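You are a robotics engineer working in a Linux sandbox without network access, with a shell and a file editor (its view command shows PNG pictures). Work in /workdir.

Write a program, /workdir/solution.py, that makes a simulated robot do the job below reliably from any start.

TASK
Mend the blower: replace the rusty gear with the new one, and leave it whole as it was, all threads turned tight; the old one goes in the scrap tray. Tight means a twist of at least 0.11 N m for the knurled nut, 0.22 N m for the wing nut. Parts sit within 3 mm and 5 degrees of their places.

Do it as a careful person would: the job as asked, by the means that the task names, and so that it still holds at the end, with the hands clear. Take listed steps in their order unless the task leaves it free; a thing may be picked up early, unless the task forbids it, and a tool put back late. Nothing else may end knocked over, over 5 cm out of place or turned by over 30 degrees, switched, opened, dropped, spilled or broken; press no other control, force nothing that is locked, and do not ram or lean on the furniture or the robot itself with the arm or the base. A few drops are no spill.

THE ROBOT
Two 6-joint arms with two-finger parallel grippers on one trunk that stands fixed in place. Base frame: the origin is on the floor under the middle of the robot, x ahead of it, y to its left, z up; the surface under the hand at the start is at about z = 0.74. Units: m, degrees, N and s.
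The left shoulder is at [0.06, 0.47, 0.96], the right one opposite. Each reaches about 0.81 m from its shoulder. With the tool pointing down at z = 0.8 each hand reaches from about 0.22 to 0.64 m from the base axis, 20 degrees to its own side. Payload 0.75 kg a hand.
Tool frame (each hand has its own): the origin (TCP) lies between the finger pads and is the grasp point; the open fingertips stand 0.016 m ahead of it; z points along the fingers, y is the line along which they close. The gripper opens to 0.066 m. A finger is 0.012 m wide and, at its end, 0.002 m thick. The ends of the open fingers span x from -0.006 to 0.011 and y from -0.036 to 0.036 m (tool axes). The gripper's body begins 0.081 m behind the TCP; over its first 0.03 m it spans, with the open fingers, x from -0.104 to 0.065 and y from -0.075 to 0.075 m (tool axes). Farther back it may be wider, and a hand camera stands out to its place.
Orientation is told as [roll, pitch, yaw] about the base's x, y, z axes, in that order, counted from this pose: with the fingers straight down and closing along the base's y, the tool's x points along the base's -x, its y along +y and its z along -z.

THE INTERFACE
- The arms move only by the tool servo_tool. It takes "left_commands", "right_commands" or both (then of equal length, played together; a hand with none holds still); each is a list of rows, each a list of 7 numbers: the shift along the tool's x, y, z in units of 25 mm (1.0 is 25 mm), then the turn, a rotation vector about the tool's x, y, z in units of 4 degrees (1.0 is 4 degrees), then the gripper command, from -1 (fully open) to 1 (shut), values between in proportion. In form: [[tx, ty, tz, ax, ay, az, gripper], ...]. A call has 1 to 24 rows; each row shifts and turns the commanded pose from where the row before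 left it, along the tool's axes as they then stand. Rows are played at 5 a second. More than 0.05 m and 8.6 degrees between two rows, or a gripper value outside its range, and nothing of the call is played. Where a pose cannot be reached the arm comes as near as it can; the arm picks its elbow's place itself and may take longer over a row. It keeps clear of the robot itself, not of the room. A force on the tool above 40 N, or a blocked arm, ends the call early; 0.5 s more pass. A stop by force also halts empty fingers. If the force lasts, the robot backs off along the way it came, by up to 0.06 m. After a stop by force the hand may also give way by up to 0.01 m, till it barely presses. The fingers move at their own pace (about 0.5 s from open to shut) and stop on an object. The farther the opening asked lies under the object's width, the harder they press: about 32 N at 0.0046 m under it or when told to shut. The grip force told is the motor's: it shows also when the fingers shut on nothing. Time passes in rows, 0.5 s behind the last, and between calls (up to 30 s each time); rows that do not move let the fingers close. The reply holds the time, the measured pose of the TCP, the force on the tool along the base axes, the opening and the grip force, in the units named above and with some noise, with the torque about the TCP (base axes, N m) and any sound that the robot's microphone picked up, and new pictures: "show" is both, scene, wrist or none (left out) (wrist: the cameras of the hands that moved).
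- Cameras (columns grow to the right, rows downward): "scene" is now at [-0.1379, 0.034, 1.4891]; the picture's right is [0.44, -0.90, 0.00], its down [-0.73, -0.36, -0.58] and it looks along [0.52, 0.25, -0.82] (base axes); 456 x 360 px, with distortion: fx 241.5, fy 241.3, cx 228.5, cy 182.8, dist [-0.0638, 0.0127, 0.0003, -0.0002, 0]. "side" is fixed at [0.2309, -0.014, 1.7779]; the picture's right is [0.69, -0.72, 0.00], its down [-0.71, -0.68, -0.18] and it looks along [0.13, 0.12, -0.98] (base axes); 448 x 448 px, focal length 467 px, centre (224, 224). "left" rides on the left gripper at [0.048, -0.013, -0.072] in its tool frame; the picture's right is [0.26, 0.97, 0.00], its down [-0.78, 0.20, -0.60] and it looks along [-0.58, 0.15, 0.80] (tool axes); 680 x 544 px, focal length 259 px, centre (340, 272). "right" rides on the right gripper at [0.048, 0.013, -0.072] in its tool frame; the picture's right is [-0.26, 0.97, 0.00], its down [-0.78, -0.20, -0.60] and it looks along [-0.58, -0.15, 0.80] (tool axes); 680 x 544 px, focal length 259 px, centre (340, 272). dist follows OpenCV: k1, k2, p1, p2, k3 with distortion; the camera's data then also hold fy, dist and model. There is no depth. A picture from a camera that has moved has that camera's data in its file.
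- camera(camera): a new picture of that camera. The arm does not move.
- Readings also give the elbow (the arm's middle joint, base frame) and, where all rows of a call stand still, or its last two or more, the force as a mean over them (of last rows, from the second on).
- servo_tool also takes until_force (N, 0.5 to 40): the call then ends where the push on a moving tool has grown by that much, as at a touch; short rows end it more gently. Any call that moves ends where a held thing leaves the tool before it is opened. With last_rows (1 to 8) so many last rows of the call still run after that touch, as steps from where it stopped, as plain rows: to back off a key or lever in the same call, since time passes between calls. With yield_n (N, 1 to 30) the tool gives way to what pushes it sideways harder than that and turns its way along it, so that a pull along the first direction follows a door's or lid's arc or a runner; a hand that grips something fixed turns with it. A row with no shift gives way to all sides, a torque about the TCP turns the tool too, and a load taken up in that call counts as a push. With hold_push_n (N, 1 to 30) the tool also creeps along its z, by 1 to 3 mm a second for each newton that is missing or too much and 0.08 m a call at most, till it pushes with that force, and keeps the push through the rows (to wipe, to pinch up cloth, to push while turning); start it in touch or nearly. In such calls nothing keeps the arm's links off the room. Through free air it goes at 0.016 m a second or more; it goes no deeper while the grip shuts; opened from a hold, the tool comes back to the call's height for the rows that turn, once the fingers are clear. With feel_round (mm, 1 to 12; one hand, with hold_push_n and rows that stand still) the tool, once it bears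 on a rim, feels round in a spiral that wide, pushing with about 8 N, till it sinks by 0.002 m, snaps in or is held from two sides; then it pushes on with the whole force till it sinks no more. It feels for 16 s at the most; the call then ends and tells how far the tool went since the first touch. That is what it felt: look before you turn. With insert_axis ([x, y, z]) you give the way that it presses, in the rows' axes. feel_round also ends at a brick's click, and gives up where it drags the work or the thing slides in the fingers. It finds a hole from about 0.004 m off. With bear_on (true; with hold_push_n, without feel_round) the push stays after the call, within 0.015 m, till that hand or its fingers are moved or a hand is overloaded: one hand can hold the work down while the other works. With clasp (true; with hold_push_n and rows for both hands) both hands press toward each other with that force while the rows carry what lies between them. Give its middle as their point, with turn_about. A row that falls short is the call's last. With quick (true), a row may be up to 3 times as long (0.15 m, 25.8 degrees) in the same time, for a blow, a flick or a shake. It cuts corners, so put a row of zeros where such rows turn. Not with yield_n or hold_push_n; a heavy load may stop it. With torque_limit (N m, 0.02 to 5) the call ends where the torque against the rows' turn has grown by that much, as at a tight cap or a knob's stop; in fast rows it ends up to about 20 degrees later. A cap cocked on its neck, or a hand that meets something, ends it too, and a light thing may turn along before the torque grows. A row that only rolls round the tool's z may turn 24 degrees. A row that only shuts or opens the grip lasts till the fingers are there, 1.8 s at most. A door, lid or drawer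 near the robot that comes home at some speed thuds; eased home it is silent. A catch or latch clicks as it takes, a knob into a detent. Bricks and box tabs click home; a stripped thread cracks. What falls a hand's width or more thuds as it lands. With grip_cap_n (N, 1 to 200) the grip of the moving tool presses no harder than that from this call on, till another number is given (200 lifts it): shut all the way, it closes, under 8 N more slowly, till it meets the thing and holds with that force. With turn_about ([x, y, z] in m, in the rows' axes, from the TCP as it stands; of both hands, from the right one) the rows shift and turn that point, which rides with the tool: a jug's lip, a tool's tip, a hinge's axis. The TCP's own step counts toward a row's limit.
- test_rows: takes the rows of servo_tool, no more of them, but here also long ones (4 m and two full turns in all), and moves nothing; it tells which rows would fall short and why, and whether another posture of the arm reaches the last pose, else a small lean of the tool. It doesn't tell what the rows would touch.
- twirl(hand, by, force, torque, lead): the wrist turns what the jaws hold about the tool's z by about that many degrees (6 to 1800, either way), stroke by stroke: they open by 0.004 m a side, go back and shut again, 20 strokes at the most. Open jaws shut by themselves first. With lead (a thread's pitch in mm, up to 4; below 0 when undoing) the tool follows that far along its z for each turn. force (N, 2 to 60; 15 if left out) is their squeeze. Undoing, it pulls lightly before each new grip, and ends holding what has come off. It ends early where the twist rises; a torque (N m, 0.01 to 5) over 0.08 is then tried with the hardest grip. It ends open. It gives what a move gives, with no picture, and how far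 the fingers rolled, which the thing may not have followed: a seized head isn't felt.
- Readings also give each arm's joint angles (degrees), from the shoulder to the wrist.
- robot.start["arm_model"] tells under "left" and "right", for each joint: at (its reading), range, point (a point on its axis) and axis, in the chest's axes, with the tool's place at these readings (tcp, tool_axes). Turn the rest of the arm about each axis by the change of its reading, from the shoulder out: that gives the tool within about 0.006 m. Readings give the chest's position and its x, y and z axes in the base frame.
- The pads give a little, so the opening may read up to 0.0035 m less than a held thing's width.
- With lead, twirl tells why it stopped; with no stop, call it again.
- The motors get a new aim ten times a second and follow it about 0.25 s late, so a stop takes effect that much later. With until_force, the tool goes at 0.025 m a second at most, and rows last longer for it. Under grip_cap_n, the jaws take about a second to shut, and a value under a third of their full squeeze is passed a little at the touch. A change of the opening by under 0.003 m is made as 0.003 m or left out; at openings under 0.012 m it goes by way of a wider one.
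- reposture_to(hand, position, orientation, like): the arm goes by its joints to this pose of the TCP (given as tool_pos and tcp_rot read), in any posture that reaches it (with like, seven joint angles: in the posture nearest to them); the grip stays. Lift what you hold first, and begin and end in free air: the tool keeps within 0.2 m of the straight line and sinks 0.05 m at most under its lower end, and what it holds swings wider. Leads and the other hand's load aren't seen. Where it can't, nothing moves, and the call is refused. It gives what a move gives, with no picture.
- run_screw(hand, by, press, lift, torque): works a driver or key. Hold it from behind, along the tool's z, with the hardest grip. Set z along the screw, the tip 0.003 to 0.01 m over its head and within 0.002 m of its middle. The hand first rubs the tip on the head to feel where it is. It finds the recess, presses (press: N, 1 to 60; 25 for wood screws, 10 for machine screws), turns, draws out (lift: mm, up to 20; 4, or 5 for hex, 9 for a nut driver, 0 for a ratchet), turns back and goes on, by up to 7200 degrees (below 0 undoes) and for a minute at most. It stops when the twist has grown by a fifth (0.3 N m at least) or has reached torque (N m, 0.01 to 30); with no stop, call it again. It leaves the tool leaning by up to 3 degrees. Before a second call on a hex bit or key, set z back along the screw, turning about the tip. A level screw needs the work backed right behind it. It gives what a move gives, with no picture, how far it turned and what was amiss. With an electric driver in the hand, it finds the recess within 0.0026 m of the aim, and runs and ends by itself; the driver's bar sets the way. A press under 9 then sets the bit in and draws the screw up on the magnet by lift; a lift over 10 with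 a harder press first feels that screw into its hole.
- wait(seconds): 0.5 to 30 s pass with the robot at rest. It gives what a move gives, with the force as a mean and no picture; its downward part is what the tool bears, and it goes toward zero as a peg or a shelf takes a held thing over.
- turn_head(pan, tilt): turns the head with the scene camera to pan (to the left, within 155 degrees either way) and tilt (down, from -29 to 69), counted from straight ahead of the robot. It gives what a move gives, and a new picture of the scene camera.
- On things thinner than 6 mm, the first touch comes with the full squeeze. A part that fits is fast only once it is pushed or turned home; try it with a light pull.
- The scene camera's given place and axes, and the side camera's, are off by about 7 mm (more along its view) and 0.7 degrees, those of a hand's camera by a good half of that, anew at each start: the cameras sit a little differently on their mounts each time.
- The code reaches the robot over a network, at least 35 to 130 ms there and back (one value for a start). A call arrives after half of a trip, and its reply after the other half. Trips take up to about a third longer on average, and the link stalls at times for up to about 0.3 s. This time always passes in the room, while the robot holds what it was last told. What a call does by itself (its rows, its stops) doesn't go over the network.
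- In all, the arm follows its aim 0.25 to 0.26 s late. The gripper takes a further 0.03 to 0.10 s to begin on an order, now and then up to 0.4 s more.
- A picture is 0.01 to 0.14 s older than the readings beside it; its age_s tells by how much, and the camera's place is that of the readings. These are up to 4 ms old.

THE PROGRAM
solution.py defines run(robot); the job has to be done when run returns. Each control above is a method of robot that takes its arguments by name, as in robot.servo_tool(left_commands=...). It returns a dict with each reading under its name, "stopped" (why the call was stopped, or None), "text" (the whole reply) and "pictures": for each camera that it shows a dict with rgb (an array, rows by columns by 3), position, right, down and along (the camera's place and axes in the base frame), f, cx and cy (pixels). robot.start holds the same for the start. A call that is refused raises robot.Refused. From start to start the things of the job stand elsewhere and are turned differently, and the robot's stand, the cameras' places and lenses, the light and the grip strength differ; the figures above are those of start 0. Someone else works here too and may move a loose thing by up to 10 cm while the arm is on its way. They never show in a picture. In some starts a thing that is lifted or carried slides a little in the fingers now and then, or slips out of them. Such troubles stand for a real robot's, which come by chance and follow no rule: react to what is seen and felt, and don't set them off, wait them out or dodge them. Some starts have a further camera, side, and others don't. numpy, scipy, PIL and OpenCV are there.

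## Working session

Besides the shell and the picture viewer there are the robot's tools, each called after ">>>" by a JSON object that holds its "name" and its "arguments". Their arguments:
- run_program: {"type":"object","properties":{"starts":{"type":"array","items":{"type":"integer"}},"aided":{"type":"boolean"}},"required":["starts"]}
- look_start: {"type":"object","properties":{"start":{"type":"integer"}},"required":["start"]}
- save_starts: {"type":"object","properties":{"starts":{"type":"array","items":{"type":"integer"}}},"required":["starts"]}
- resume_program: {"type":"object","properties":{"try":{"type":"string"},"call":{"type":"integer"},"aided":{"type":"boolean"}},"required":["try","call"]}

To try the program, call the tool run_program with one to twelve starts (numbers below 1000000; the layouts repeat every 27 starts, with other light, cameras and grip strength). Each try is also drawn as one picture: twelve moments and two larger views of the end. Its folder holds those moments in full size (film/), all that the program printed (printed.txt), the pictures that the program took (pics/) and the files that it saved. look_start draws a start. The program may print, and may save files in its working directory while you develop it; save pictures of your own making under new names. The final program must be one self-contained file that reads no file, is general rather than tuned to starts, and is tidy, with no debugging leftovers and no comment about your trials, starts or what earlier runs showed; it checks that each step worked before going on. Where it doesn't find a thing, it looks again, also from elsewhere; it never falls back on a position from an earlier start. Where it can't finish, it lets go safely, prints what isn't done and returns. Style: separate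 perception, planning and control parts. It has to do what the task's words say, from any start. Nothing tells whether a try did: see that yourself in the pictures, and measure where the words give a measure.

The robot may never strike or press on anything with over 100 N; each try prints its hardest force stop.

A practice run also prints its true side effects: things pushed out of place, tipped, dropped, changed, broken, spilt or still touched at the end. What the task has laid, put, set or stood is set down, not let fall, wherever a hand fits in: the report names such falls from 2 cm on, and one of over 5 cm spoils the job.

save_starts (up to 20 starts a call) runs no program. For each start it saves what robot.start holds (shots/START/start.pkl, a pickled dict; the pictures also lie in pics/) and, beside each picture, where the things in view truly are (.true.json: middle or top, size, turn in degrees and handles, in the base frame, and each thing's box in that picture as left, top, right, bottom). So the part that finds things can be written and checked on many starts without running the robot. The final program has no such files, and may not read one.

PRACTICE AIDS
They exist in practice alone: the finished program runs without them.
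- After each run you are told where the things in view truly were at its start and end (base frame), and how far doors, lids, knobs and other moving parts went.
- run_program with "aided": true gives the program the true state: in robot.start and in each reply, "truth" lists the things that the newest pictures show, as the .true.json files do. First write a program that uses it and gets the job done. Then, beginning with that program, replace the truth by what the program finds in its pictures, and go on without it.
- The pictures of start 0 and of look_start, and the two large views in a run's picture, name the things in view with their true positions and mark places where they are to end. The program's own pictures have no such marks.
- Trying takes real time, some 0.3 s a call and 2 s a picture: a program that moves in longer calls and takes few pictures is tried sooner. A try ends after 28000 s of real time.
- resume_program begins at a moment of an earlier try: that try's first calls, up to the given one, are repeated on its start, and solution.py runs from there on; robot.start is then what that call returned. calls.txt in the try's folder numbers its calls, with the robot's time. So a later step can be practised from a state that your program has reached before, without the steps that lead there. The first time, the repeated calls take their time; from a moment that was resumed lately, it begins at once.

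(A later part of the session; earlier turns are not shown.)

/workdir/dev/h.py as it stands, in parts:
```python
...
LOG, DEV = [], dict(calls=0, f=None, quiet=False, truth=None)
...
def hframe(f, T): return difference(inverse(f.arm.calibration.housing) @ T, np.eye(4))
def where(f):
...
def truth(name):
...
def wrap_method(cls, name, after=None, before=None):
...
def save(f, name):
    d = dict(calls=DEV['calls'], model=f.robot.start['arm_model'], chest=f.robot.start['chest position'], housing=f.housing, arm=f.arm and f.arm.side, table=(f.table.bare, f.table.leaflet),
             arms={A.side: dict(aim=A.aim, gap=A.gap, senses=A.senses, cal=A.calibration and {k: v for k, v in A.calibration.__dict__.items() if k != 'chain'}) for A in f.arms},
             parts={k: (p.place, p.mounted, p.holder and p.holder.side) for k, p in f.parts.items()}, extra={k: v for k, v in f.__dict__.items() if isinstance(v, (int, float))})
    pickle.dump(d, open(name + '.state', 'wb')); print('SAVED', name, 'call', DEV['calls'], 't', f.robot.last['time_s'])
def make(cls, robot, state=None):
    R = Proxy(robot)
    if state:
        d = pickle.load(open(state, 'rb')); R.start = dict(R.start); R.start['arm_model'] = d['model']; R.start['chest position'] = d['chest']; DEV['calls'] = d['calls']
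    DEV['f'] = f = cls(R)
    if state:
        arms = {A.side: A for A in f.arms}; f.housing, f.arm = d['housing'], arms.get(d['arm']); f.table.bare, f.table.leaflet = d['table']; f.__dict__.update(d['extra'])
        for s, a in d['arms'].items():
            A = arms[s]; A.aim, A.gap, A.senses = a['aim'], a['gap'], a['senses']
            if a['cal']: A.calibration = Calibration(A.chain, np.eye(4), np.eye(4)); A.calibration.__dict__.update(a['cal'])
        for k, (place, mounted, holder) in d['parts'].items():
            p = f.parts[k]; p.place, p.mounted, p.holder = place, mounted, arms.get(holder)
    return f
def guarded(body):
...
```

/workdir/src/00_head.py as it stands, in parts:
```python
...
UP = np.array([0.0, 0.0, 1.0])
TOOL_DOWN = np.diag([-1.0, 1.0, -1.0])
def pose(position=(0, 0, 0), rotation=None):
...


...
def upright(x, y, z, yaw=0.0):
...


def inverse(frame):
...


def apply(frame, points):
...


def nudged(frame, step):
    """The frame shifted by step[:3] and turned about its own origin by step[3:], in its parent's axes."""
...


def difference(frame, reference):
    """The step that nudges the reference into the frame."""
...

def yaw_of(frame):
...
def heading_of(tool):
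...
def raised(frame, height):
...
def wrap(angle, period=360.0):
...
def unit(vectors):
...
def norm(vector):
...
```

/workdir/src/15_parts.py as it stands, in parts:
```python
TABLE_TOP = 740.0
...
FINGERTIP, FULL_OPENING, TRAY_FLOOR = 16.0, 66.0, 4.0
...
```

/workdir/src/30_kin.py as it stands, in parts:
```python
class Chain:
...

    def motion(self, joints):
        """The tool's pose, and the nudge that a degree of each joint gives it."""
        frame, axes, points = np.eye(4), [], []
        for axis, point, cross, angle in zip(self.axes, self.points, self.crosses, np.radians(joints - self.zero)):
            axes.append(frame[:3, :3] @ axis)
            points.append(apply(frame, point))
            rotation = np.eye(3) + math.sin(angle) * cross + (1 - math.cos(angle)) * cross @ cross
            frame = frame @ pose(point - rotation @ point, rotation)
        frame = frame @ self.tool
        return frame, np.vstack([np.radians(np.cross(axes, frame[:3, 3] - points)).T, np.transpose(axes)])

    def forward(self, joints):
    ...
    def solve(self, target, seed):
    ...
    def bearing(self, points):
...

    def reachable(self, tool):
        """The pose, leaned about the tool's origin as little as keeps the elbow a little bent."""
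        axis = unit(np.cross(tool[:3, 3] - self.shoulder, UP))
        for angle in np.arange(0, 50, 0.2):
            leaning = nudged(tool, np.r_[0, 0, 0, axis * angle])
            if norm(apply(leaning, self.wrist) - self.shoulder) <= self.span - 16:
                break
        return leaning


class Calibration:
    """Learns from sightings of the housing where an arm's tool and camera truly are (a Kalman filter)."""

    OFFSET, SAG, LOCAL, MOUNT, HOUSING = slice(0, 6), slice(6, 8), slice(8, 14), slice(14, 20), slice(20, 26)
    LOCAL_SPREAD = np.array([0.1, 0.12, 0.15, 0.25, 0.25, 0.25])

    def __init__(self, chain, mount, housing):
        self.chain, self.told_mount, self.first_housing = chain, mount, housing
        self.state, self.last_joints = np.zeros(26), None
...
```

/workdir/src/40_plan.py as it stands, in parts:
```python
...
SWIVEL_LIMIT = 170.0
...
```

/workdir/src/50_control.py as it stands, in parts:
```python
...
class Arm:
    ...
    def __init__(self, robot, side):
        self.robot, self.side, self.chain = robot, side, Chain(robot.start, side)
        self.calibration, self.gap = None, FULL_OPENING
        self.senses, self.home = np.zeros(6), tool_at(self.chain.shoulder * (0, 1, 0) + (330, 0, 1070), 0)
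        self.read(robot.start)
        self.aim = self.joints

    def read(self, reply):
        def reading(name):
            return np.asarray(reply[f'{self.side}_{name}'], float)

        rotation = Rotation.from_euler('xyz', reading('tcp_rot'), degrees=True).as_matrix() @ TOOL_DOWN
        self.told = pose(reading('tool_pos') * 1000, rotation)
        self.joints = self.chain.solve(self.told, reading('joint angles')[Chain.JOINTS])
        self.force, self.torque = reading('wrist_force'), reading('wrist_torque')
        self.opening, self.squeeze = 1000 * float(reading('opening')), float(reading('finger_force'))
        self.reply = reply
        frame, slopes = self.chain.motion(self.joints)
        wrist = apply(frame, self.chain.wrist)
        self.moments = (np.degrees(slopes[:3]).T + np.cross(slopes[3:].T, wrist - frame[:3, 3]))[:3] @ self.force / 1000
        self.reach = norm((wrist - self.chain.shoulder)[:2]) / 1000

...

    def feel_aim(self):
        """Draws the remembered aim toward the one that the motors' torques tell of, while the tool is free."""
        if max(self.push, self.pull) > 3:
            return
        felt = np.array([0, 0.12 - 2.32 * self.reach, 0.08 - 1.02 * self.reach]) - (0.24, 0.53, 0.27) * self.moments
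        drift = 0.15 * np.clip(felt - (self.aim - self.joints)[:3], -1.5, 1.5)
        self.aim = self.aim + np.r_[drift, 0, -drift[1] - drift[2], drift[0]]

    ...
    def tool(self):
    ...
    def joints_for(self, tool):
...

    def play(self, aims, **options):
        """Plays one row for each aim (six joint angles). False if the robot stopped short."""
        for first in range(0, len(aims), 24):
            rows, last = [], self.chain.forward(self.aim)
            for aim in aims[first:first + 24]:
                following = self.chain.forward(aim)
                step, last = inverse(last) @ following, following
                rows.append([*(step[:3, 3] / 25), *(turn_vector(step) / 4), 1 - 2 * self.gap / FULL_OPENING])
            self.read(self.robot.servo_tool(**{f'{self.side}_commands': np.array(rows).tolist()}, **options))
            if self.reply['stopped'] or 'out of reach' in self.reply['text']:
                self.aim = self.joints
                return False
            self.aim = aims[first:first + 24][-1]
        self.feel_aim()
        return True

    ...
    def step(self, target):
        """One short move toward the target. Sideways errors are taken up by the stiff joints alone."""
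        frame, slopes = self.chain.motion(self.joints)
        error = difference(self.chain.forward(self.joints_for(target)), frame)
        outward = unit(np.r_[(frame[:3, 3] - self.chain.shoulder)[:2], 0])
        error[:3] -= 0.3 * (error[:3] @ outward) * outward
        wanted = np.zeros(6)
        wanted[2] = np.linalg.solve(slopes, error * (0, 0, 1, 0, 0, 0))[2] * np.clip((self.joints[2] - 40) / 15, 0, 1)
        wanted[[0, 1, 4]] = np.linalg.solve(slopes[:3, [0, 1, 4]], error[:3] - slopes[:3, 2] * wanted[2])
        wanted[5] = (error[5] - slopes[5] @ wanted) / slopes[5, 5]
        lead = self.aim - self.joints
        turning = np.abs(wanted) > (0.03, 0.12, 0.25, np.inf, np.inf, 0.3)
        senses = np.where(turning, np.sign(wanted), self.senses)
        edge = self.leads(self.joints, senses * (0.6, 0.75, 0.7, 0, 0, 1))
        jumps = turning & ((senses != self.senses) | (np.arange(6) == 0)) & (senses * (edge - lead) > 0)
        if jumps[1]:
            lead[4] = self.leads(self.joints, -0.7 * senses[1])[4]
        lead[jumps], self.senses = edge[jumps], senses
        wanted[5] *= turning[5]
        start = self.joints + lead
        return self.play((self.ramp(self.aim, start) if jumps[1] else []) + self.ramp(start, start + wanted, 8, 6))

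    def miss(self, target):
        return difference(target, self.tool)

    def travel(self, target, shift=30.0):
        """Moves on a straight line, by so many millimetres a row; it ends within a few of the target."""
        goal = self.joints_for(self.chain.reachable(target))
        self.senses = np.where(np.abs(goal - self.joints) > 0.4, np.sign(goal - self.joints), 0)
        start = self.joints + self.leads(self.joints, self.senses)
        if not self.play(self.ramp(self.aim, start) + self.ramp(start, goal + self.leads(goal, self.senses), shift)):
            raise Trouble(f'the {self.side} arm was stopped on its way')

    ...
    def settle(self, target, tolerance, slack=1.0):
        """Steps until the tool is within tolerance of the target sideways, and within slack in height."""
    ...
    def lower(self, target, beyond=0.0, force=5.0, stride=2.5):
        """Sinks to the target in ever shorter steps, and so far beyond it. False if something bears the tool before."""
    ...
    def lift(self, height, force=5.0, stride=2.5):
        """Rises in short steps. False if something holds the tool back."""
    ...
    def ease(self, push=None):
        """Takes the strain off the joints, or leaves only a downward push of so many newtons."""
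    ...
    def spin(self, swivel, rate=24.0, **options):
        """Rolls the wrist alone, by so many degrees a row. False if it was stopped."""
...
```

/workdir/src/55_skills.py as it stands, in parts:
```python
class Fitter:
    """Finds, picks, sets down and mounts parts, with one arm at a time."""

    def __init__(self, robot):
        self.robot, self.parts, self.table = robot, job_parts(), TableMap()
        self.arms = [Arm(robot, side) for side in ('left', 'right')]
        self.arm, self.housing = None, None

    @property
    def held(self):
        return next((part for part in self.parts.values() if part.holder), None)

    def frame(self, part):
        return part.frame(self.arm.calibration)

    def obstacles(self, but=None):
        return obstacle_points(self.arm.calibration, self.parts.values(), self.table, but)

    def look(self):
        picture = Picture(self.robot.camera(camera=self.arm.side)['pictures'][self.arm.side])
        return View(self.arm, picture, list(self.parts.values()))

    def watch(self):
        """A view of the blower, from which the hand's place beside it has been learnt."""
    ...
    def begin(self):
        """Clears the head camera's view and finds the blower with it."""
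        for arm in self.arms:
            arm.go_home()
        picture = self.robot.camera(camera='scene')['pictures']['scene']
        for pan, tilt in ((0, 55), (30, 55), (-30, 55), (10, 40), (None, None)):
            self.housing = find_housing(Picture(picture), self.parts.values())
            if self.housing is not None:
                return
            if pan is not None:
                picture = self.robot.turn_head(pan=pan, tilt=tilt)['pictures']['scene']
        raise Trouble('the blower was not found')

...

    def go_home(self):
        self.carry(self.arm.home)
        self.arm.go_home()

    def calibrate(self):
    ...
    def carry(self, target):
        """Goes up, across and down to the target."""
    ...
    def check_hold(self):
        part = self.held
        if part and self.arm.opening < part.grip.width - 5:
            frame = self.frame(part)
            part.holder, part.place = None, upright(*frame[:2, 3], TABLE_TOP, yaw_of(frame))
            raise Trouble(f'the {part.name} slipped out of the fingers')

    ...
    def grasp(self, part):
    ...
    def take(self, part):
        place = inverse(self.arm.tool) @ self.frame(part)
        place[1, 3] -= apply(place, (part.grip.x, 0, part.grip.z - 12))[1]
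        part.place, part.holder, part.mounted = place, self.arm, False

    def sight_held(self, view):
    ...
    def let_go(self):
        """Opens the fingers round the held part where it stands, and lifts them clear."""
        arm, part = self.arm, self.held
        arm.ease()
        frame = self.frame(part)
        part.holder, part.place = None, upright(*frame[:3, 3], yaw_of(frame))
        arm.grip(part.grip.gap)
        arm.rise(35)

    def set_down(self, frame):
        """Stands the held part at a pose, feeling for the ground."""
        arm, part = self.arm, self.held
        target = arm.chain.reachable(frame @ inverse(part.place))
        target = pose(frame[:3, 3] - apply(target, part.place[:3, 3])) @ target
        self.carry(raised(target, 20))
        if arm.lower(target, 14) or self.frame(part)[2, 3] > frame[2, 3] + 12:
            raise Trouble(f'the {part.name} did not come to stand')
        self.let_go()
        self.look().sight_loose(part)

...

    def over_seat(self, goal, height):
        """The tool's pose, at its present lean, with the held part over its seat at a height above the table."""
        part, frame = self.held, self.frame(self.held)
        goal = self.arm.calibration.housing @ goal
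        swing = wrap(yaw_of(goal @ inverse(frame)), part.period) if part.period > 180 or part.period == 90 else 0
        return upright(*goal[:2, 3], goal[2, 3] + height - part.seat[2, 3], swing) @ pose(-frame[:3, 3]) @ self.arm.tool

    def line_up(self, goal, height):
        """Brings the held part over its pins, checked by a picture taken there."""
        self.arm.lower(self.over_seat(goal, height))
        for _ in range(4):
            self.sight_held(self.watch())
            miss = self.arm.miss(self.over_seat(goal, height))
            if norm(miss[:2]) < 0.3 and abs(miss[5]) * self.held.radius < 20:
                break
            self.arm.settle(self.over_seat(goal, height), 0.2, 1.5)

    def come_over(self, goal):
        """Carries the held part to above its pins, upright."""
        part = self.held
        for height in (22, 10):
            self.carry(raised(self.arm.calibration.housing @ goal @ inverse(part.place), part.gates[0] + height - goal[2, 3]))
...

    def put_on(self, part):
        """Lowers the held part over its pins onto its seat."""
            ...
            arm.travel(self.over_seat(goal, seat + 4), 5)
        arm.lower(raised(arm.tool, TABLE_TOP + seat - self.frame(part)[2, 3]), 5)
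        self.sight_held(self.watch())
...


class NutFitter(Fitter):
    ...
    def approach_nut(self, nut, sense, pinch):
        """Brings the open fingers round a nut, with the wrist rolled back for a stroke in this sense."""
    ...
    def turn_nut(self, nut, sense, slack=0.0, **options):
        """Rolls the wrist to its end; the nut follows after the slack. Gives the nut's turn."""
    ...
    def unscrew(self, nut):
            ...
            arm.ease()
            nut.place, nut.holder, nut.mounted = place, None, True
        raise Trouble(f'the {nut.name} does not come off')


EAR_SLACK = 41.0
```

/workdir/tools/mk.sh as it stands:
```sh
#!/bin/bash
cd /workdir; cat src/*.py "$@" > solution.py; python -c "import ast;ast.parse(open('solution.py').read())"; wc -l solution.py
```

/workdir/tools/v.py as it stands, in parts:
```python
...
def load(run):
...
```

>>> {"name": "resume_program", "arguments": {"try": "037_start4", "call": 657, "aided": true}}

```text
start 4: the program ran to its end; ended at 1021 s after 230 calls; force stops 0; side effects: none; picture: runs/039_start4/film.png
truly, at the start (base frame, m): blower housing middle [0.404, 0.052, 0.81], turned -86.0 degrees; new gear middle [0.505, 0.27, 0.757], turned -135.0 degrees; crank wheel middle [0.399, 0.112, 0.836], turned -86.0 degrees; gear bridge middle [0.402, 0.08, 0.83], turned -86.0 degrees; crank middle [0.361, 0.11, 0.886], turned -176.0 degrees; knurled nut middle [0.399, 0.112, 0.879], turned -86.0 degrees; wing nut middle [0.396, 0.158, 0.846], turned -86.0 degrees; wing nut middle [0.407, 0.003, 0.846], turned -86.0 degrees; rusty gear middle [0.402, 0.072, 0.808], turned -86.0 degrees; tray top [0.409, -0.175, 0.744], turned -80.0 degrees; scrap tray middle [0.409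, -0.175, 0.754], turned -80.0 degrees
truly, at the end (base frame, m): blower housing middle [0.403, 0.054, 0.81], turned -85.0 degrees; new gear middle [0.401, 0.073, 0.808], turned 60.0 degrees; crank wheel middle [0.398, 0.114, 0.836], turned 96.0 degrees; gear bridge middle [0.401, 0.082, 0.83], turned -85.0 degrees; crank middle [0.386, 0.299, 0.769], turned -143.0 degrees; knurled nut middle [0.299, 0.226, 0.748], turned 65.0 degrees; wing nut middle [0.355, 0.37, 0.752], turned -79.0 degrees; wing nut middle [0.497, 0.361, 0.752], turned -80.0 degrees; rusty gear middle [0.277, -0.054, 0.757], turned -127.0 degrees; tray top [0.409, -0.175, 0.744], turned -80.0 degrees; scrap tray middle [0.409, -0.175, 0.754], turned -80.0 degrees
eld) sup 0.81 len 481 col 0.41 d [-0.2 -0.   0.2] [0.2 0.  0. ] at [ -8.3  -0.3 107.8] yaw -0.2 tilt 0.6
    settle False n=8 miss [-0.2  0.1 -0.1 -0.2] tool [ -7.8   0.4 123.8] sw -39 lean 0.7 op 37.4 push -6.6 Tz -0.03
    lower True n=3 miss [ 0.4 -0.2  0.7  0. ] tool [ -8.2  -0.2 115.9] sw -39 lean 1.1 op 37.4 push -1.6 Tz 0.02
 line_up 96.0 [call 845 t 981]
    lower True n=2 miss [ 0.2 -0.4  1.7 -0. ] tool [ -8.2   0.1 111. ] sw -39 lean 1.0 op 37.4 push -2.6 Tz 0.01
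   #22 housing doubt 0.1 sup 0.93 len 849 [-0.2  0.4  0.1] [ 0.1 -0.   0. ] cpu 0.0
   #22 gear bridge (held) sup 0.79 len 412 col 0.40 d [ 0.  -0.1 -0.1] [-0.3 -0.1  0.1] at [-8.2 -0.4 94.2] yaw 0.1 tilt 0.8
    settle False n=8 miss [-0.2 -0.5 -0.5 -0.1] tool [ -8.4   0.4 113.2] sw -39 lean 1.3 op 37.4 push -8.8 Tz 0.00
   #23 housing doubt 0.1 sup 0.90 len 809 [ 0.2  0.  -0.2] [ 0. -0.  0.] cpu 0.0
   #23 gear bridge (held) sup 0.75 len 403 col 0.39 d [-0.   0.   0.1] [ 0.1  0.1 -0.1] at [-8.7  0.2 96.8] yaw 0.0 tilt 1.0
    settle False n=8 miss [ 0.7  0.  -0.1  0.1] tool [ -7.8  -0.4 112.8] sw -39 lean 1.1 op 37.4 push -7.8 Tz 0.00
   #24 housing doubt 0.1 sup 0.92 len 838 [-0.2 -0.4  0.4] [-0.1  0.  -0. ] cpu 0.0
   #24 gear bridge (held) sup 0.77 len 402 col 0.41 d [-0. -0. -0.] [ 0.1 -0.1  0. ] at [-7.9 -0.4 95.7] yaw -0.1 tilt 0.7
    settle True n=6 miss [-0.1  0.2  0.2  0.1] tool [ -7.7   0.3 112.4] sw -39 lean 0.9 op 37.4 push -8.4 Tz 0.00
   #25 housing doubt 0.1 sup 0.92 len 831 [-0.1  0.2 -0. ] [0. 0. 0.] cpu 0.0
   #25 gear bridge (held) sup 0.74 len 385 col 0.40 d [-0.1  0.   0.1] [-0.  0. -0.] at [-7.9 -0.1 95.9] yaw -0.1 tilt 0.5
    lower True n=2 miss [-0.1 -0.5  0.1  0. ] tool [ -8.3   0.4 105.5] sw -39 lean 1.3 op 37.4 push -2.0 Tz 0.03
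    lower False n=3 miss [-0.7  0.5 -0.7  0. ] tool [ -7.8   1.  102.6] sw -39 lean 0.9 op 37.4 push 7.8 Tz 0.08
   #26 housing doubt 0.1 sup 0.89 len 871 [-0.2  0.5 -0.1] [ 0.  0. -0.] cpu 0.0
   #26 gear bridge (held) sup 0.75 len 347 col 0.40 d [ 0.2 -0.1 -0.2] [-0.4 -0.5 -0. ] at [-7.6  0.3 85.9] yaw -0.1 tilt 0.7
 let_go [call 879 t 1005]
   #27 housing doubt 0.1 sup 0.93 len 984 [ 0.3 -0.4  0.1] [-0. -0.  0.] cpu 0.1
   #27 gear bridge sup 0.79 len 367 col 0.57 d [0.3 0.2 0.2] [-0.4 -0.   0. ] at [-7.7  0.2 86.2] yaw -0.1 tilt 0.4
SAVED bridge_on call 883 t 1009.1
PROBE free 1 [-0.46 -0.02  0.21  0.1  -0.39 -0.55] [ 0.22 -1.34 -1.32] reach 0.27
PROBE free -1 [ 0.2  -1.5  -0.77  0.11  0.08  0.2 ] [-0.33  1.9   1.49] reach 0.28
```

```bash
cd /workdir; grep -v "housing doubt 0.1" runs/039_start4/printed.txt | cut -c1-170 | head -90
```

```text
PROBE loaded, old aim 1 [ 1.03  0.57 -1.28 -0.81  0.99  1.33] [ 0.16 -0.67 -0.54] reach 0.27
PROBE loaded, old aim -1 [ 1.23 -1.43 -2.02 -0.43  1.34  1.83] [-0.46  3.35  2.72] reach 0.28
PROBE loaded 1 [-0.07  0.01 -0.13 -0.1  -0.19  0.02] [-0.03 -0.66 -0.63] reach 0.27
PROBE loaded -1 [ 0.24 -1.76 -0.94  0.22  0.3   0.44] [-0.03  3.05  2.65] reach 0.28
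 put_on crank wheel [call 666 t 812]
   #0 crank wheel (held) sup 0.76 len 477 col 0.70 d [-0.1 -0.1 -0.1] [ 0.1 -0.5 -0.1] at [-40.8   0.1 157.5] yaw -179.8 tilt 0.8
   #1 crank wheel (held) sup 0.75 len 470 col 0.70 d [ 0.  -0.2 -0.1] [-0.1 -0.   0.4] at [-41.1  -0.1 147.1] yaw -179.6 tilt 0.7
 line_up 143.2 [call 670 t 818]
    lower True n=2 miss [ 0.6  0.   0.7 -0.2] tool [-39.6  -0.9 204. ] sw -41 lean 1.1 op 23.4 push -8.9 Tz 0.03
   #2 crank wheel (held) sup 0.75 len 474 col 0.69 d [-0.   0.1  0.1] [-0.   0.1  0. ] at [-39.5  -0.4 142.7] yaw -179.8 tilt 0.3
    settle False n=8 miss [-0.6 -0.  -0.9 -0.1] tool [-40.    0.1 205.5] sw -41 lean 1.4 op 23.4 push -10.0 Tz 0.01
   #3 crank wheel (held) sup 0.75 len 470 col 0.69 d [-0.  0.  0.] [ 0.   0.  -0.1] at [-39.8   0.7 144.1] yaw -180.0 tilt 0.3
    settle False n=8 miss [-0.2 -0.5  0.1 -0.1] tool [-40.7  -0.4 204.5] sw -41 lean 1.4 op 23.4 push -9.2 Tz -0.03
   #4 crank wheel (held) sup 0.75 len 472 col 0.69 d [-0. -0. -0.] [-0.  -0.   0.1] at [-40.4   0.2 143.1] yaw -179.9 tilt 0.3
    settle True n=3 miss [-0.   0.1 -1.1 -0.1] tool [-40.3  -0.6 205.7] sw -41 lean 1.6 op 23.4 push -9.3 Tz -0.01
   #5 crank wheel (held) sup 0.74 len 471 col 0.69 d [ 0.  0. -0.] [ 0.  -0.  -0.3] at [-39.7   0.  144.2] yaw 179.8 tilt 0.3
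    settle False n=8 miss [-0.3  0.  -0.8  0.2] tool [-40.4  -0.4 205.5] sw -41 lean 1.6 op 23.4 push -7.8 Tz 0.00
    lower True n=4 miss [0.3 0.3 0.3 0.3] tool [-40.2  -0.9 197.4] sw -41 lean 1.3 op 23.4 push -2.4 Tz 0.01
    lower False n=2 miss [-0.3 -0.2  0.1 -0. ] tool [-40.4   0.1 122.8] sw -41 lean 1.4 op 23.4 push 5.4 Tz 0.04
   #6 crank wheel (held) sup 0.73 len 384 col 0.67 d [-0.3 -0.3  0.2] [-0.3  0.3  0.2] at [-39.4   0.4  61.4] yaw -179.8 tilt 0.6
 let_go [call 711 t 850]
   #7 crank wheel sup 0.67 len 343 col 0.79 d [-0.2 -0.1  0.4] [ 0.6 -0.2 -0.1] at [-39.8   0.1  62.4] yaw -179.9 tilt 0.6
PROBE free 1 [-0.17  0.32 -0.21 -0.2   0.09 -0.27] [-0.05 -1.23 -1.44] reach 0.27
PROBE free -1 [-0.05 -1.55 -0.78  0.29  0.24 -0.14] [-0.17  1.59  1.59] reach 0.28
PROBE free synced 1 [-0.19  0.41 -0.14 -0.2  -0.07 -0.1 ] [ 0.08 -1.08 -1.17] reach 0.27
PROBE free synced -1 [ 0.25 -1.55 -0.68  0.12 -0.07  0.45] [-0.08  2.44  1.97] reach 0.28
 grasp gear bridge [call 724 t 874]
 find gear bridge [call 724 t 874]
   #8 gear bridge sup 0.96 len 618 col 0.74 d [13.9 -1.7 -0.1] [0.  0.1 0.3] at [-394.8   30.     0.7] yaw 24.2 tilt 0.1
   #9 gear bridge sup 0.96 len 1013 col 0.54 d [-0.5  0.7  0.7] [-0.1 -0.1  0. ] at [-395.5   30.4    1.4] yaw 24.2 tilt 0.1
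    lower True n=5 miss [ 1.1  0.7 -0.1  0.3] tool [-394.9   29.3   22.7] sw -62 lean 0.2 op 53.6 push 1.4 Tz 0.07
   #10 gear bridge sup 0.96 len 1131 col 0.42 d [-0.2  0.1  0.3] [-0.1 -0.1  0. ] at [-395.7   30.4    1.7] yaw 24.2 tilt 0.2
    lower True n=1 miss [ 1.   0.1 -0.6  0.1] tool [-395.7   29.4   19.5] sw -62 lean 0.2 op 53.6 push 1.0 Tz -0.05
    settle True n=5 miss [0.5 0.4 0.6 0.3] tool [-395.4   29.9   18.4] sw -62 lean 0.3 op 53.6 push 0.7 Tz 0.01
    grip 37.4 sq 33.2
SAVED bridge_held call 746 t 898.0
PROBE bridge 1 [-0.25 -0.24  0.16 -0.   -0.32 -0.25] [ 0.38 -0.23 -0.15] reach 0.27
PROBE bridge -1 [ 0.05 -2.03 -0.76  0.3   0.09  0.06] [0.03 3.12 2.68] reach 0.28
 put_on gear bridge [call 750 t 908]
   #11 gear bridge (held) sup 0.86 len 666 col 0.41 d [-0.1 -0.1  0.3] [0.5 0.2 0.1] at [ -9.6   0.2 158.2] yaw 0.4 tilt 0.7
   #12 gear bridge (held) sup 0.81 len 602 col 0.40 d [-0.  0.  0.] [0.1 0.  0. ] at [ -7.1  -0.3 148.5] yaw -0.1 tilt 0.2
 line_up 132.6 [call 754 t 915]
    lower True n=4 miss [-0.5  0.3 -0.4 -0. ] tool [ -7.6   0.6 149.4] sw -39 lean 0.4 op 37.4 push -1.5 Tz 0.00
   #13 gear bridge (held) sup 0.81 len 610 col 0.42 d [ 0.1  0.1 -0.2] [-0.1 -0.1 -0. ] at [ -7.6   0.5 132.7] yaw -0.0 tilt 0.2
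    settle False n=8 miss [-0.3  1.5 -1.5  0.2] tool [ -6.5   0.3 150.7] sw -39 lean 0.6 op 37.4 push -4.8 Tz 0.01
   #14 gear bridge (held) sup 0.82 len 607 col 0.40 d [-0.  0.  0.] [0.1 0.  0. ] at [ -6.6   0.1 133.9] yaw -0.2 tilt 0.4
    settle False n=8 miss [ 0.1 -0.4 -0.   0. ] tool [ -8.4   0.1 149.2] sw -39 lean 1.0 op 37.4 push -6.2 Tz -0.06
   #15 gear bridge (held) sup 0.82 len 595 col 0.41 d [ 0. -0. -0.] [-0.  0. -0.] at [ -8.4  -0.2 132.7] yaw -0.1 tilt 0.8
    settle False n=8 miss [-0.8  0.1 -0.8  0.1] tool [ -7.7   1.1 150. ] sw -39 lean 0.7 op 37.4 push -5.1 Tz 0.01
   #16 gear bridge (held) sup 0.82 len 627 col 0.42 d [-0.  0. -0.] [0. 0. 0.] at [ -7.7   1.2 133.4] yaw -0.1 tilt 0.5
    settle False n=8 miss [-0.2 -0.8  0.3  0. ] tool [ -8.7   0.4 148.9] sw -39 lean 1.0 op 37.4 push -6.0 Tz 0.04
    lower True n=7 miss [-0.   0.4  1.8 -0. ] tool [ -7.5   0.3 140.4] sw -39 lean 0.4 op 37.4 push -3.1 Tz 0.02
 line_up 121.0 [call 801 t 949]
    lower True n=1 miss [ 0.1 -0.1 -0.6  0.1] tool [ -8.2   0.  138.2] sw -39 lean 0.6 op 37.4 push -4.0 Tz -0.04
   #17 gear bridge (held) sup 0.83 len 609 col 0.41 d [ 0.   0.  -0.1] [-0.1 -0.  -0. ] at [ -7.9  -0.  122.2] yaw -0.1 tilt 0.4
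    lower True n=3 miss [-0.1 -0.  -0.1  0. ] tool [ -8.    0.2 130.7] sw -39 lean 0.5 op 37.4 push -2.3 Tz 0.02
 line_up 107.0 [call 806 t 953]
    lower True n=4 miss [-0.1 -0.3  0.3  0. ] tool [ -8.3   0.2 123.3] sw -39 lean 0.6 op 37.4 push -2.3 Tz -0.02
   #18 gear bridge (held) sup 0.80 len 477 col 0.42 d [-0.  0.  0.] [0.4 0.  0. ] at [ -8.4  -0.3 106.1] yaw -0.1 tilt 0.3
    settle False n=8 miss [-0.7 -0.2 -1.5 -0.1] tool [ -8.1   0.8 125.1] sw -39 lean 0.7 op 37.4 push -8.8 Tz 0.01
   #19 gear bridge (held) sup 0.80 len 493 col 0.41 d [ 0.  0. -0.] [-0.  0. -0.] at [ -8.8   0.8 108.7] yaw 0.1 tilt 0.6
    settle False n=8 miss [-0.6  0.4  0.1 -0.4] tool [ -7.5   0.7 123.6] sw -39 lean 0.7 op 37.4 push -9.1 Tz -0.01
   #20 gear bridge (held) sup 0.77 len 423 col 0.41 d [ 0.2  0.  -0.2] [-0.1 -0.  -0. ] at [ -7.1   0.8 106.9] yaw 0.3 tilt 0.3
    settle True n=4 miss [ 0.2 -0.  -0.8  0.2] tool [ -8.2  -0.1 124.6] sw -39 lean 1.0 op 37.4 push -9.4 Tz 0.05
   #21 gear bridge (held) sup 0.81 len 481 col 0.41 d [-0.2 -0.   0.2] [0.2 0.  0. ] at [ -8.3  -0.3 107.8] yaw -0.2 tilt 0.6
    settle False n=8 miss [-0.2  0.1 -0.1 -0.2] tool [ -7.8   0.4 123.8] sw -39 lean 0.7 op 37.4 push -6.6 Tz -0.03
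    lower True n=3 miss [ 0.4 -0.2  0.7  0. ] tool [ -8.2  -0.2 115.9] sw -39 lean 1.1 op 37.4 push -1.6 Tz 0.02
 line_up 96.0 [call 845 t 981]
    lower True n=2 miss [ 0.2 -0.4  1.7 -0. ] tool [ -8.2   0.1 111. ] sw -39 lean 1.0 op 37.4 push -2.6 Tz 0.01
   #22 gear bridge (held) sup 0.79 len 412 col 0.40 d [ 0.  -0.1 -0.1] [-0.3 -0.1  0.1] at [-8.2 -0.4 94.2] yaw 0.1 tilt 0.8
    settle False n=8 miss [-0.2 -0.5 -0.5 -0.1] tool [ -8.4   0.4 113.2] sw -39 lean 1.3 op 37.4 push -8.8 Tz 0.00
   #23 gear bridge (held) sup 0.75 len 403 col 0.39 d [-0.   0.   0.1] [ 0.1  0.1 -0.1] at [-8.7  0.2 96.8] yaw 0.0 tilt 1.0
    settle False n=8 miss [ 0.7  0.  -0.1  0.1] tool [ -7.8  -0.4 112.8] sw -39 lean 1.1 op 37.4 push -7.8 Tz 0.00
   #24 gear bridge (held) sup 0.77 len 402 col 0.41 d [-0. -0. -0.] [ 0.1 -0.1  0. ] at [-7.9 -0.4 95.7] yaw -0.1 tilt 0.7
    settle True n=6 miss [-0.1  0.2  0.2  0.1] tool [ -7.7   0.3 112.4] sw -39 lean 0.9 op 37.4 push -8.4 Tz 0.00
   #25 gear bridge (held) sup 0.74 len 385 col 0.40 d [-0.1  0.   0.1] [-0.  0. -0.] at [-7.9 -0.1 95.9] yaw -0.1 tilt 0.5
    lower True n=2 miss [-0.1 -0.5  0.1  0. ] tool [ -8.3   0.4 105.5] sw -39 lean 1.3 op 37.4 push -2.0 Tz 0.03
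    lower False n=3 miss [-0.7  0.5 -0.7  0. ] tool [ -7.8   1.  102.6] sw -39 lean 0.9 op 37.4 push 7.8 Tz 0.08
   #26 gear bridge (held) sup 0.75 len 347 col 0.40 d [ 0.2 -0.1 -0.2] [-0.4 -0.5 -0. ] at [-7.6  0.3 85.9] yaw -0.1 tilt 0.7
 let_go [call 879 t 1005]
   #27 gear bridge sup 0.79 len 367 col 0.57 d [0.3 0.2 0.2] [-0.4 -0.   0. ] at [-7.7  0.2 86.2] yaw -0.1 tilt 0.4
SAVED bridge_on call 883 t 1009.1
PROBE free 1 [-0.46 -0.02  0.21  0.1  -0.39 -0.55] [ 0.22 -1.34 -1.32] reach 0.27
PROBE free -1 [ 0.2  -1.5  -0.77  0.11  0.08  0.2 ] [-0.33  1.9   1.49] reach 0.28
```

```bash
cd /workdir; python - <<'E'
p='src/50_control.py'; s=open(p).read()
old=s[s.index("    def feel_aim"):s.index("    @property\n    def tool")]
s=s.replace(old,'')
s=s.replace("        self.feel_aim()\n","")
s=s.replace("        self.calibration, self.gap = None, FULL_OPENING\n","        self.calibration, self.load, self.gap, self.aim_known = None, None, FULL_OPENING, False\n")
s=s.replace('''    @property
    def swivel(self):''','''    @property
    def tip(self):
        """The point that is steered, as a pose in the tool's frame: the foot of the load, if there is one."""
        return pose(self.load.place[:3, 3]) if self.load else np.eye(4)

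    @property
    def swivel(self):''')
old=s[s.index("    def go_home"):s.index("    def play")]
new='''    def reposture(self, told):
        """Goes through free air to a pose as the readings tell it, by a call that makes the commanded pose known."""
        angles = Rotation.from_matrix(told[:3, :3] @ TOOL_DOWN).as_euler('xyz', degrees=True)
        self.read(self.robot.reposture_to(hand=self.side, position=list(told[:3, 3] / 1000), orientation=list(angles)))
        self.aim, self.aim_known = self.chain.solve(told, self.joints), not self.reply['stopped']

'''
s=s.replace(old,new)
s=s.replace("                self.aim = self.joints\n                return False","                self.aim, self.aim_known = self.joints, False\n                return False")
old=s[s.index("        frame, slopes = self.chain.motion(self.joints)\n        error ="):s.index("        outward =")]
new='''        frame, slopes = self.chain.motion(self.joints, self.tip)
        error = difference(self.chain.forward(self.joints_for(target)) @ self.tip, frame)
'''
s=s.replace(old,new)
s=s.replace("return difference(target, self.tool)","return difference(target @ self.tip, self.tool @ self.tip)")
s=s.replace("goal = self.joints_for(self.chain.reachable(target))","goal = self.joints_for(self.chain.reachable(target, self.tip))")
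open(p,'w').write(s)

p='src/30_kin.py'; s=open(p).read()
s=s.replace('''    def motion(self, joints):
        """The tool's pose, and the nudge that a degree of each joint gives it."""''','''    def motion(self, joints, tip=np.eye(4)):
        """The pose of the tool (or of a tip that rides on it), and the nudge that a degree of each joint gives it."""''')
s=s.replace("        frame = frame @ self.tool\n","        frame = frame @ self.tool @ tip\n")
old=s[s.index("    def reachable"):s.index("class Calibration")]
new='''    def reachable(self, tool, tip=np.eye(4)):
        """The pose, leaned about its tip as little as keeps the elbow a little bent."""
        axis = unit(np.cross(tool[:3, 3] - self.shoulder, UP))
        for angle in np.arange(0, 50, 0.2):
            leaning = nudged(tool @ tip, np.r_[0, 0, 0, axis * angle]) @ inverse(tip)
            if norm(apply(leaning, self.wrist) - self.shoulder) <= self.span - 16:
                break
        return leaning


'''
s=s.replace(old,new)
open(p,'w').write(s)

p='src/55_skills.py'; s=open(p).read()
s=s.replace('''        return next((part for part in self.parts.values() if part.holder), None)''','''        return self.arm.load''')
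s=s.replace("            arm.go_home()\n","            arm.reposture(arm.home)\n").replace("        self.arm.go_home()\n","        self.arm.reposture(self.arm.home)\n")
s=s.replace('''            frame = self.frame(part)
            part.holder, part.place = None, upright(*frame[:2, 3], TABLE_TOP, yaw_of(frame))
''','''            frame = self.frame(part)
            self.release(upright(*frame[:2, 3], TABLE_TOP, yaw_of(frame)))
''')
s=s.replace('''        part.place, part.holder, part.mounted = place, self.arm, False
''','''        part.place, part.holder, part.mounted, self.arm.load = place, self.arm, False, part

    def release(self, place, mounted=False):
        self.held.place, self.held.mounted, self.held.holder, self.arm.load = place, mounted, None, None
''')
s=s.replace("        part.holder, part.place = None, upright(*frame[:3, 3], yaw_of(frame))\n","        self.release(upright(*frame[:3, 3], yaw_of(frame)))\n")
s=s.replace("            nut.place, nut.holder, nut.mounted = place, None, True\n","            self.release(place, True)\n")
s=s.replace('''        target = arm.chain.reachable(frame @ inverse(part.place))
        target = pose(frame[:3, 3] - apply(target, part.place[:3, 3])) @ target
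''','''        target = frame @ inverse(part.place)
''')
old=s[s.index("    def over_seat"):s.index("    def put_on")]
new='''    def over_seat(self, goal, height):
        """The tool's pose with the held part over its goal (in the housing's frame), at a height above the table."""
        return self.arm.calibration.housing @ raised(goal, height - goal[2, 3]) @ inverse(self.held.place)

    def line_up(self, goal, height):
        """Brings the held part over its pins, checked by a picture taken there."""
        self.arm.lower(self.over_seat(goal, height))
        for _ in range(3):
            self.sight_held(self.watch())
            miss = self.arm.miss(self.over_seat(goal, height))
            if norm(miss[:2]) < 0.5 and abs(miss[5]) * self.held.radius < 35:
                break
            self.arm.settle(self.over_seat(goal, height), 0.35, 3)

    def come_over(self, goal):
        """Carries the held part to above its pins, upright."""
        for height in (22, 10):
            self.carry(self.over_seat(goal, self.held.gates[0] + height))
            self.sight_held(self.watch())

'''
s=s.replace(old,new)
s=s.replace("arm.lower(raised(arm.tool, TABLE_TOP + seat - self.frame(part)[2, 3]), 5)","arm.lower(self.over_seat(goal, seat), 5)")
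open(p,'w').write(s)
p='dev/h.py'; s=open(p).read()
s=s.replace("p.place, p.mounted, p.holder = place, mounted, arms.get(holder)","p.place, p.mounted, p.holder = place, mounted, arms.get(holder)\n            if holder: arms[holder].load = p")
s=s.replace("A.aim, A.gap, A.senses = a['aim'], a['gap'], a['senses']","A.aim, A.gap, A.senses, A.aim_known = a['aim'], a['gap'], a['senses'], a.get('known', True)").replace("dict(aim=A.aim,","dict(aim=A.aim, known=A.aim_known,")
open(p,'w').write(s)
E
cat > dev/y2.py <<'E'
def nuts(f):
    f.look(); return [t for t in truth('wing nut')]
@guarded
def run(robot):
    f = make(NutFitter, robot, '/workdir/runs/039_start4/bridge_on.state'); P = f.parts; A = f.arm; nut = P['inner wing']
    f.grasp(nut); save(f, 'inner_held')
    housing = A.calibration.housing; spot = apply(housing, nut.seat[:3, 3])
    yaw = A.chain.bearing(spot) + SWIVEL_LIMIT - 3 + yaw_of(f.frame(nut)) - heading_of(A.tool) - yaw_of(housing)
    goal = nut.seat @ upright(0, 0, 0, yaw)
    f.come_over(goal); f.line_up(goal, nut.gates[0] + 3); save(f, 'inner_over')
    wrap_method(Arm, 'step', lambda A, r, t, *a: print('      step', where(f), hframe(f, f.frame(nut))[:3]))
    A.lower(f.over_seat(goal, 102), 4, 4, 1.5); print(nuts(f))
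    A.ease(4); print(where(f))
    for sw in (110, 50, -10, -70, -130, -169):
        A.spin(sw); print(where(f), hframe(f, f.frame(nut))[:3], nuts(f))
    f.sight_held(f.watch())
    A.lift(6); A.ease(); f.sight_held(f.watch()); save(f, 'inner_started')
E
tools/mk.sh dev/h.py dev/y2.py
```

```text
1735 solution.py
```

>>> {"name": "resume_program", "arguments": {"try": "039_start4", "call": 883, "aided": true}}

```text
start 4: the program ran to its end; ended at 1063 s after 59 calls; force stops 0; side effects: fb nut is still touched; picture: runs/040_start4/film.png
truly, at the start (base frame, m): blower housing middle [0.404, 0.052, 0.81], turned -86.0 degrees; new gear middle [0.505, 0.27, 0.757], turned -135.0 degrees; crank wheel middle [0.399, 0.112, 0.836], turned -86.0 degrees; gear bridge middle [0.402, 0.08, 0.83], turned -86.0 degrees; crank middle [0.361, 0.11, 0.886], turned -176.0 degrees; knurled nut middle [0.399, 0.112, 0.879], turned -86.0 degrees; wing nut middle [0.396, 0.158, 0.846], turned -86.0 degrees; wing nut middle [0.407, 0.003, 0.846], turned -86.0 degrees; rusty gear middle [0.402, 0.072, 0.808], turned -86.0 degrees; tray top [0.409, -0.175, 0.744], turned -80.0 degrees; scrap tray middle [0.409, -0.175, 0.754], turned -80.0 degrees
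truly, at the end (base frame, m): blower housing middle [0.403, 0.054, 0.81], turned -85.0 degrees; new gear middle [0.401, 0.073, 0.808], turned 60.0 degrees; crank wheel middle [0.398, 0.114, 0.836], turned 96.0 degrees; gear bridge middle [0.401, 0.082, 0.83], turned -85.0 degrees; crank middle [0.386, 0.299, 0.769], turned -143.0 degrees; knurled nut middle [0.299, 0.226, 0.748], turned 65.0 degrees; wing nut middle [0.394, 0.16, 0.852], turned 151.0 degrees; wing nut middle [0.497, 0.361, 0.752], turned -80.0 degrees; rusty gear middle [0.277, -0.054, 0.757], turned -127.0 degrees; tray top [0.409, -0.175, 0.744], turned -80.0 degrees; blower leaflet middle [0.673, 0.203, 0.873], turned -95.0 degrees; scrap tray middle [0.409, -0.175, 0.754], turned -80.0 degrees
.29 104.33]
      step tool [-86.   -0.3 121.4] sw 166 lean 1.4 op 17.8 push 1.6 Tz -0.05 [-85.94  -0.18 102.42]
      step tool [-86.3  -0.6 120. ] sw 166 lean 1.4 op 17.8 push -0.6 Tz -0.01 [-86.27  -0.47 101.02]
      step tool [-86.5  -0.2 118.9] sw 166 lean 1.5 op 17.8 push 8.4 Tz 0.08 [-86.46  -0.08  99.91]
    lower False n=5 miss [ 0.1 -0.5  2.1 -0.1] tool [-86.5  -0.2 118.9] sw 166 lean 1.5 op 17.8 push 8.4 Tz 0.08
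[([0.394, 0.16, 0.853], 124.0, 0, [0.841, 0.865]), ([0.497, 0.361, 0.752], -80.0, 0, [0.74, 0.764])]
tool [-86.5  -0.4 118.9] sw 166 lean 1.5 op 17.8 push 3.7 Tz -0.05
tool [-86.6   0.3 118.7] sw 111 lean 1.7 op 17.8 push 1.2 Tz 0.05 [-86.92   0.42  99.76] [([0.394, 0.16, 0.853], 69.0, 0, [0.841, 0.865]), ([0.497, 0.361, 0.752], -80.0, 0, [0.74, 0.764])]
tool [-85.9   0.9 118.6] sw 51 lean 1.6 op 17.8 push 1.3 Tz 0.08 [-86.49   1.16  99.69] [([0.394, 0.16, 0.853], 9.0, 0, [0.841, 0.865]), ([0.497, 0.361, 0.752], -80.0, 0, [0.74, 0.764])]
tool [-85.    0.5 118.4] sw -9 lean 1.3 op 17.8 push 2.5 Tz 0.13 [-85.47   1.1   99.48] [([0.394, 0.16, 0.853], -51.0, 0, [0.841, 0.865]), ([0.497, 0.361, 0.752], -80.0, 0, [0.74, 0.764])]
tool [-84.7  -0.5 118.2] sw -69 lean 1.4 op 17.8 push 1.9 Tz 0.09 [-84.95   0.29  99.23] [([0.394, 0.16, 0.853], -110.0, 0, [0.841, 0.865]), ([0.497, 0.361, 0.752], -80.0, 0, [0.74, 0.764])]
tool [-85.6  -1.2 117.4] sw -129 lean 1.4 op 17.8 push 2.2 Tz 0.04 [-85.53  -0.68  98.48] [([0.394, 0.16, 0.852], -170.0, 0, [0.84, 0.864]), ([0.497, 0.361, 0.752], -80.0, 0, [0.74, 0.764])]
tool [-86.3  -1.  117.1] sw -168 lean 1.5 op 17.8 push 5.1 Tz 0.00 [-86.24  -0.77  98.14] [([0.394, 0.16, 0.852], 151.0, 0, [0.84, 0.864]), ([0.497, 0.361, 0.752], -80.0, 0, [0.74, 0.764])]
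   #14 housing doubt 0.1 sup 0.90 len 619 [-0.1  1.4  0.1] [ 0.1 -0.1  0.5] cpu 0.0
   #14 inner wing nut (held) sup 0.83 len 350 col 0.76 d [ 0.  -0.   0.4] [-0.3 -0.3  1.3] at [-86.3  -0.8  98.7] yaw -123.7 tilt 0.5
      step tool [-86.2  -1.2 117.2] sw -169 lean 1.3 op 17.8 push -11.7 Tz -0.07 [-86.17  -1.03  98.63]
      step tool [-86.2  -1.4 117.3] sw -168 lean 1.3 op 17.8 push -21.3 Tz -0.16 [-86.19  -1.29  98.72]
    lift False tool [-86.2  -1.4 117.3] sw -168 lean 1.3 op 17.8 push -21.3 Tz -0.16
   #15 housing doubt 0.1 sup 0.89 len 607 [ 0.2 -0.7  0. ] [-0.  -0.  -0.2] cpu 0.0
   #15 inner wing nut (held) sup 0.83 len 356 col 0.74 d [-0.1 -0.   0. ] [-0.1  0.1 -0. ] at [-86.2  -0.5  98.9] yaw -123.6 tilt 0.4
SAVED inner_started call 942 t 1063.4
```

```bash
cd /workdir; grep -v "housing doubt 0.1" runs/040_start4/printed.txt | cut -c1-250 | head -60
```

```text
 grasp inner wing nut [call 883 t 1009]
 find inner wing nut [call 883 t 1009]
   #0 inner wing nut sup 0.92 len 271 col 0.74 d [ 1.1 -1.3 -3.3] [-0.  -0.   0.4] at [-298.7  -17.5   -5.3] yaw 6.4 tilt 0.0
   #1 inner wing nut sup 0.81 len 353 col 0.76 d [-0.9 -1.   2.7] [-0.1 -0.  -0. ] at [-299.5  -18.6   -2.6] yaw 6.4 tilt 0.1
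    lower True n=5 miss [ 1.  -0.   0.3  0.1] tool [-299.5  -19.6   20.6] sw -61 lean 0.6 op 29.7 push 1.2 Tz 0.05
   #2 inner wing nut sup 0.80 len 442 col 0.78 d [-0.3 -0.1  1.7] [ 0.1 -0.1 -0.1] at [-299.8  -18.7   -0.9] yaw 6.3 tilt 0.1
    lower True n=1 miss [1.1 0.2 0.7 0.1] tool [-299.6  -19.8   18. ] sw -62 lean 0.7 op 29.7 push 1.7 Tz 0.07
    settle True n=4 miss [0.3 0.2 0.1 0.1] tool [-299.6  -19.    18.5] sw -62 lean 0.4 op 29.7 push -9.6 Tz -0.03
    grip 17.8 sq 33.3
SAVED inner_held call 905 t 1033.0
   #3 inner wing nut (held) sup 0.89 len 411 col 0.75 d [0.3 0.3 0.5] [ 1.2 -0.3  0.1] at [-83.5  -0.8 127.8] yaw -150.9 tilt 1.2
   #4 inner wing nut (held) sup 0.87 len 377 col 0.74 d [-0.1  0.   0.1] [ 0.1 -0.1  0.4] at [-84.6   1.1 115.1] yaw -150.2 tilt 0.3
 line_up 107.0 [call 912 t 1045]
    lower True n=3 miss [ 0.7 -0.3  1.2  0.3] tool [-86.3  -0.8 124.8] sw 165 lean 1.3 op 17.8 push 0.4 Tz 0.10
   #5 inner wing nut (held) sup 0.83 len 360 col 0.74 d [-0.1 -0.   0. ] [-0.1  0.2 -0. ] at [-86.5  -0.5 105.9] yaw -151.1 tilt 0.6
    settle True n=1 miss [0.3 0.  1.6 0.2] tool [-86.   -0.5 124.4] sw 166 lean 1.5 op 17.8 push -0.8 Tz -0.03
   #6 inner wing nut (held) sup 0.85 len 369 col 0.75 d [-0.  0.  0.] [ 0.1 -0.1  0. ] at [-85.9  -0.3 105.4] yaw -150.9 tilt 0.5
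SAVED inner_over call 918 t 1048.4
      step tool [-86.3  -0.5 124.1] sw 166 lean 1.4 op 17.8 push 0.9 Tz -0.03 [-86.24  -0.33 105.11]
      step tool [-86.2  -0.4 123.3] sw 166 lean 1.4 op 17.8 push 0.0 Tz -0.03 [-86.13  -0.29 104.33]
      step tool [-86.   -0.3 121.4] sw 166 lean 1.4 op 17.8 push 1.6 Tz -0.05 [-85.94  -0.18 102.42]
      step tool [-86.3  -0.6 120. ] sw 166 lean 1.4 op 17.8 push -0.6 Tz -0.01 [-86.27  -0.47 101.02]
      step tool [-86.5  -0.2 118.9] sw 166 lean 1.5 op 17.8 push 8.4 Tz 0.08 [-86.46  -0.08  99.91]
    lower False n=5 miss [ 0.1 -0.5  2.1 -0.1] tool [-86.5  -0.2 118.9] sw 166 lean 1.5 op 17.8 push 8.4 Tz 0.08
[([0.394, 0.16, 0.853], 124.0, 0, [0.841, 0.865]), ([0.497, 0.361, 0.752], -80.0, 0, [0.74, 0.764])]
tool [-86.5  -0.4 118.9] sw 166 lean 1.5 op 17.8 push 3.7 Tz -0.05
tool [-86.6   0.3 118.7] sw 111 lean 1.7 op 17.8 push 1.2 Tz 0.05 [-86.92   0.42  99.76] [([0.394, 0.16, 0.853], 69.0, 0, [0.841, 0.865]), ([0.497, 0.361, 0.752], -80.0, 0, [0.74, 0.764])]
tool [-85.9   0.9 118.6] sw 51 lean 1.6 op 17.8 push 1.3 Tz 0.08 [-86.49   1.16  99.69] [([0.394, 0.16, 0.853], 9.0, 0, [0.841, 0.865]), ([0.497, 0.361, 0.752], -80.0, 0, [0.74, 0.764])]
tool [-85.    0.5 118.4] sw -9 lean 1.3 op 17.8 push 2.5 Tz 0.13 [-85.47   1.1   99.48] [([0.394, 0.16, 0.853], -51.0, 0, [0.841, 0.865]), ([0.497, 0.361, 0.752], -80.0, 0, [0.74, 0.764])]
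tool [-84.7  -0.5 118.2] sw -69 lean 1.4 op 17.8 push 1.9 Tz 0.09 [-84.95   0.29  99.23] [([0.394, 0.16, 0.853], -110.0, 0, [0.841, 0.865]), ([0.497, 0.361, 0.752], -80.0, 0, [0.74, 0.764])]
tool [-85.6  -1.2 117.4] sw -129 lean 1.4 op 17.8 push 2.2 Tz 0.04 [-85.53  -0.68  98.48] [([0.394, 0.16, 0.852], -170.0, 0, [0.84, 0.864]), ([0.497, 0.361, 0.752], -80.0, 0, [0.74, 0.764])]
tool [-86.3  -1.  117.1] sw -168 lean 1.5 op 17.8 push 5.1 Tz 0.00 [-86.24  -0.77  98.14] [([0.394, 0.16, 0.852], 151.0, 0, [0.84, 0.864]), ([0.497, 0.361, 0.752], -80.0, 0, [0.74, 0.764])]
   #14 inner wing nut (held) sup 0.83 len 350 col 0.76 d [ 0.  -0.   0.4] [-0.3 -0.3  1.3] at [-86.3  -0.8  98.7] yaw -123.7 tilt 0.5
      step tool [-86.2  -1.2 117.2] sw -169 lean 1.3 op 17.8 push -11.7 Tz -0.07 [-86.17  -1.03  98.63]
      step tool [-86.2  -1.4 117.3] sw -168 lean 1.3 op 17.8 push -21.3 Tz -0.16 [-86.19  -1.29  98.72]
    lift False tool [-86.2  -1.4 117.3] sw -168 lean 1.3 op 17.8 push -21.3 Tz -0.16
   #15 inner wing nut (held) sup 0.83 len 356 col 0.74 d [-0.1 -0.   0. ] [-0.1  0.1 -0. ] at [-86.2  -0.5  98.9] yaw -123.6 tilt 0.4
SAVED inner_started call 942 t 1063.4
```

```bash
cd /workdir; cat > dev/y2.py <<'E'
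def nuts(f):
    f.look(); return [t for t in truth('wing nut')][0][1:]
@guarded
def run(robot):
    f = make(NutFitter, robot, '/workdir/runs/040_start4/inner_started.state'); P = f.parts; A = f.arm; nut = P['inner wing']
    h = inverse(A.calibration.housing) @ f.frame(nut)
    f.release(upright(*nut.seat[:2, 3], h[2, 3], yaw_of(h)), True)
    DEV['quiet'] = True
    for i in range(14):
        if i == 7: save(f, 'inner_near')
        f.approach_nut(nut, -1, False); A.ease()
        slack = EAR_SLACK - wrap(yaw_of(f.frame(nut)) - heading_of(A.tool), 180)
        f.turn_nut(nut, -1, slack, torque_limit=0.15, rate=24 if i < 7 else 8); print(nuts(f), A.torque)
        if A.reply['stopped']: print(A.reply['text']); break
        A.spin(A.swivel + 20)
    save(f, 'inner_seated')
    for i in range(60):
        A.spin(-A.chain.roll_sign * A.aim[5] - 2); print('aim %.1f sw %.1f' % (-A.chain.roll_sign * A.aim[5], A.swivel), 'op %.1f' % A.opening, A.torque, nuts(f), [l for l in A.reply['text'].split('\n') if 'sound' in l or 'hear' in l])
        if A.swivel < -178: break
E
tools/mk.sh dev/h.py dev/y2.py
```

```text
1737 solution.py
```

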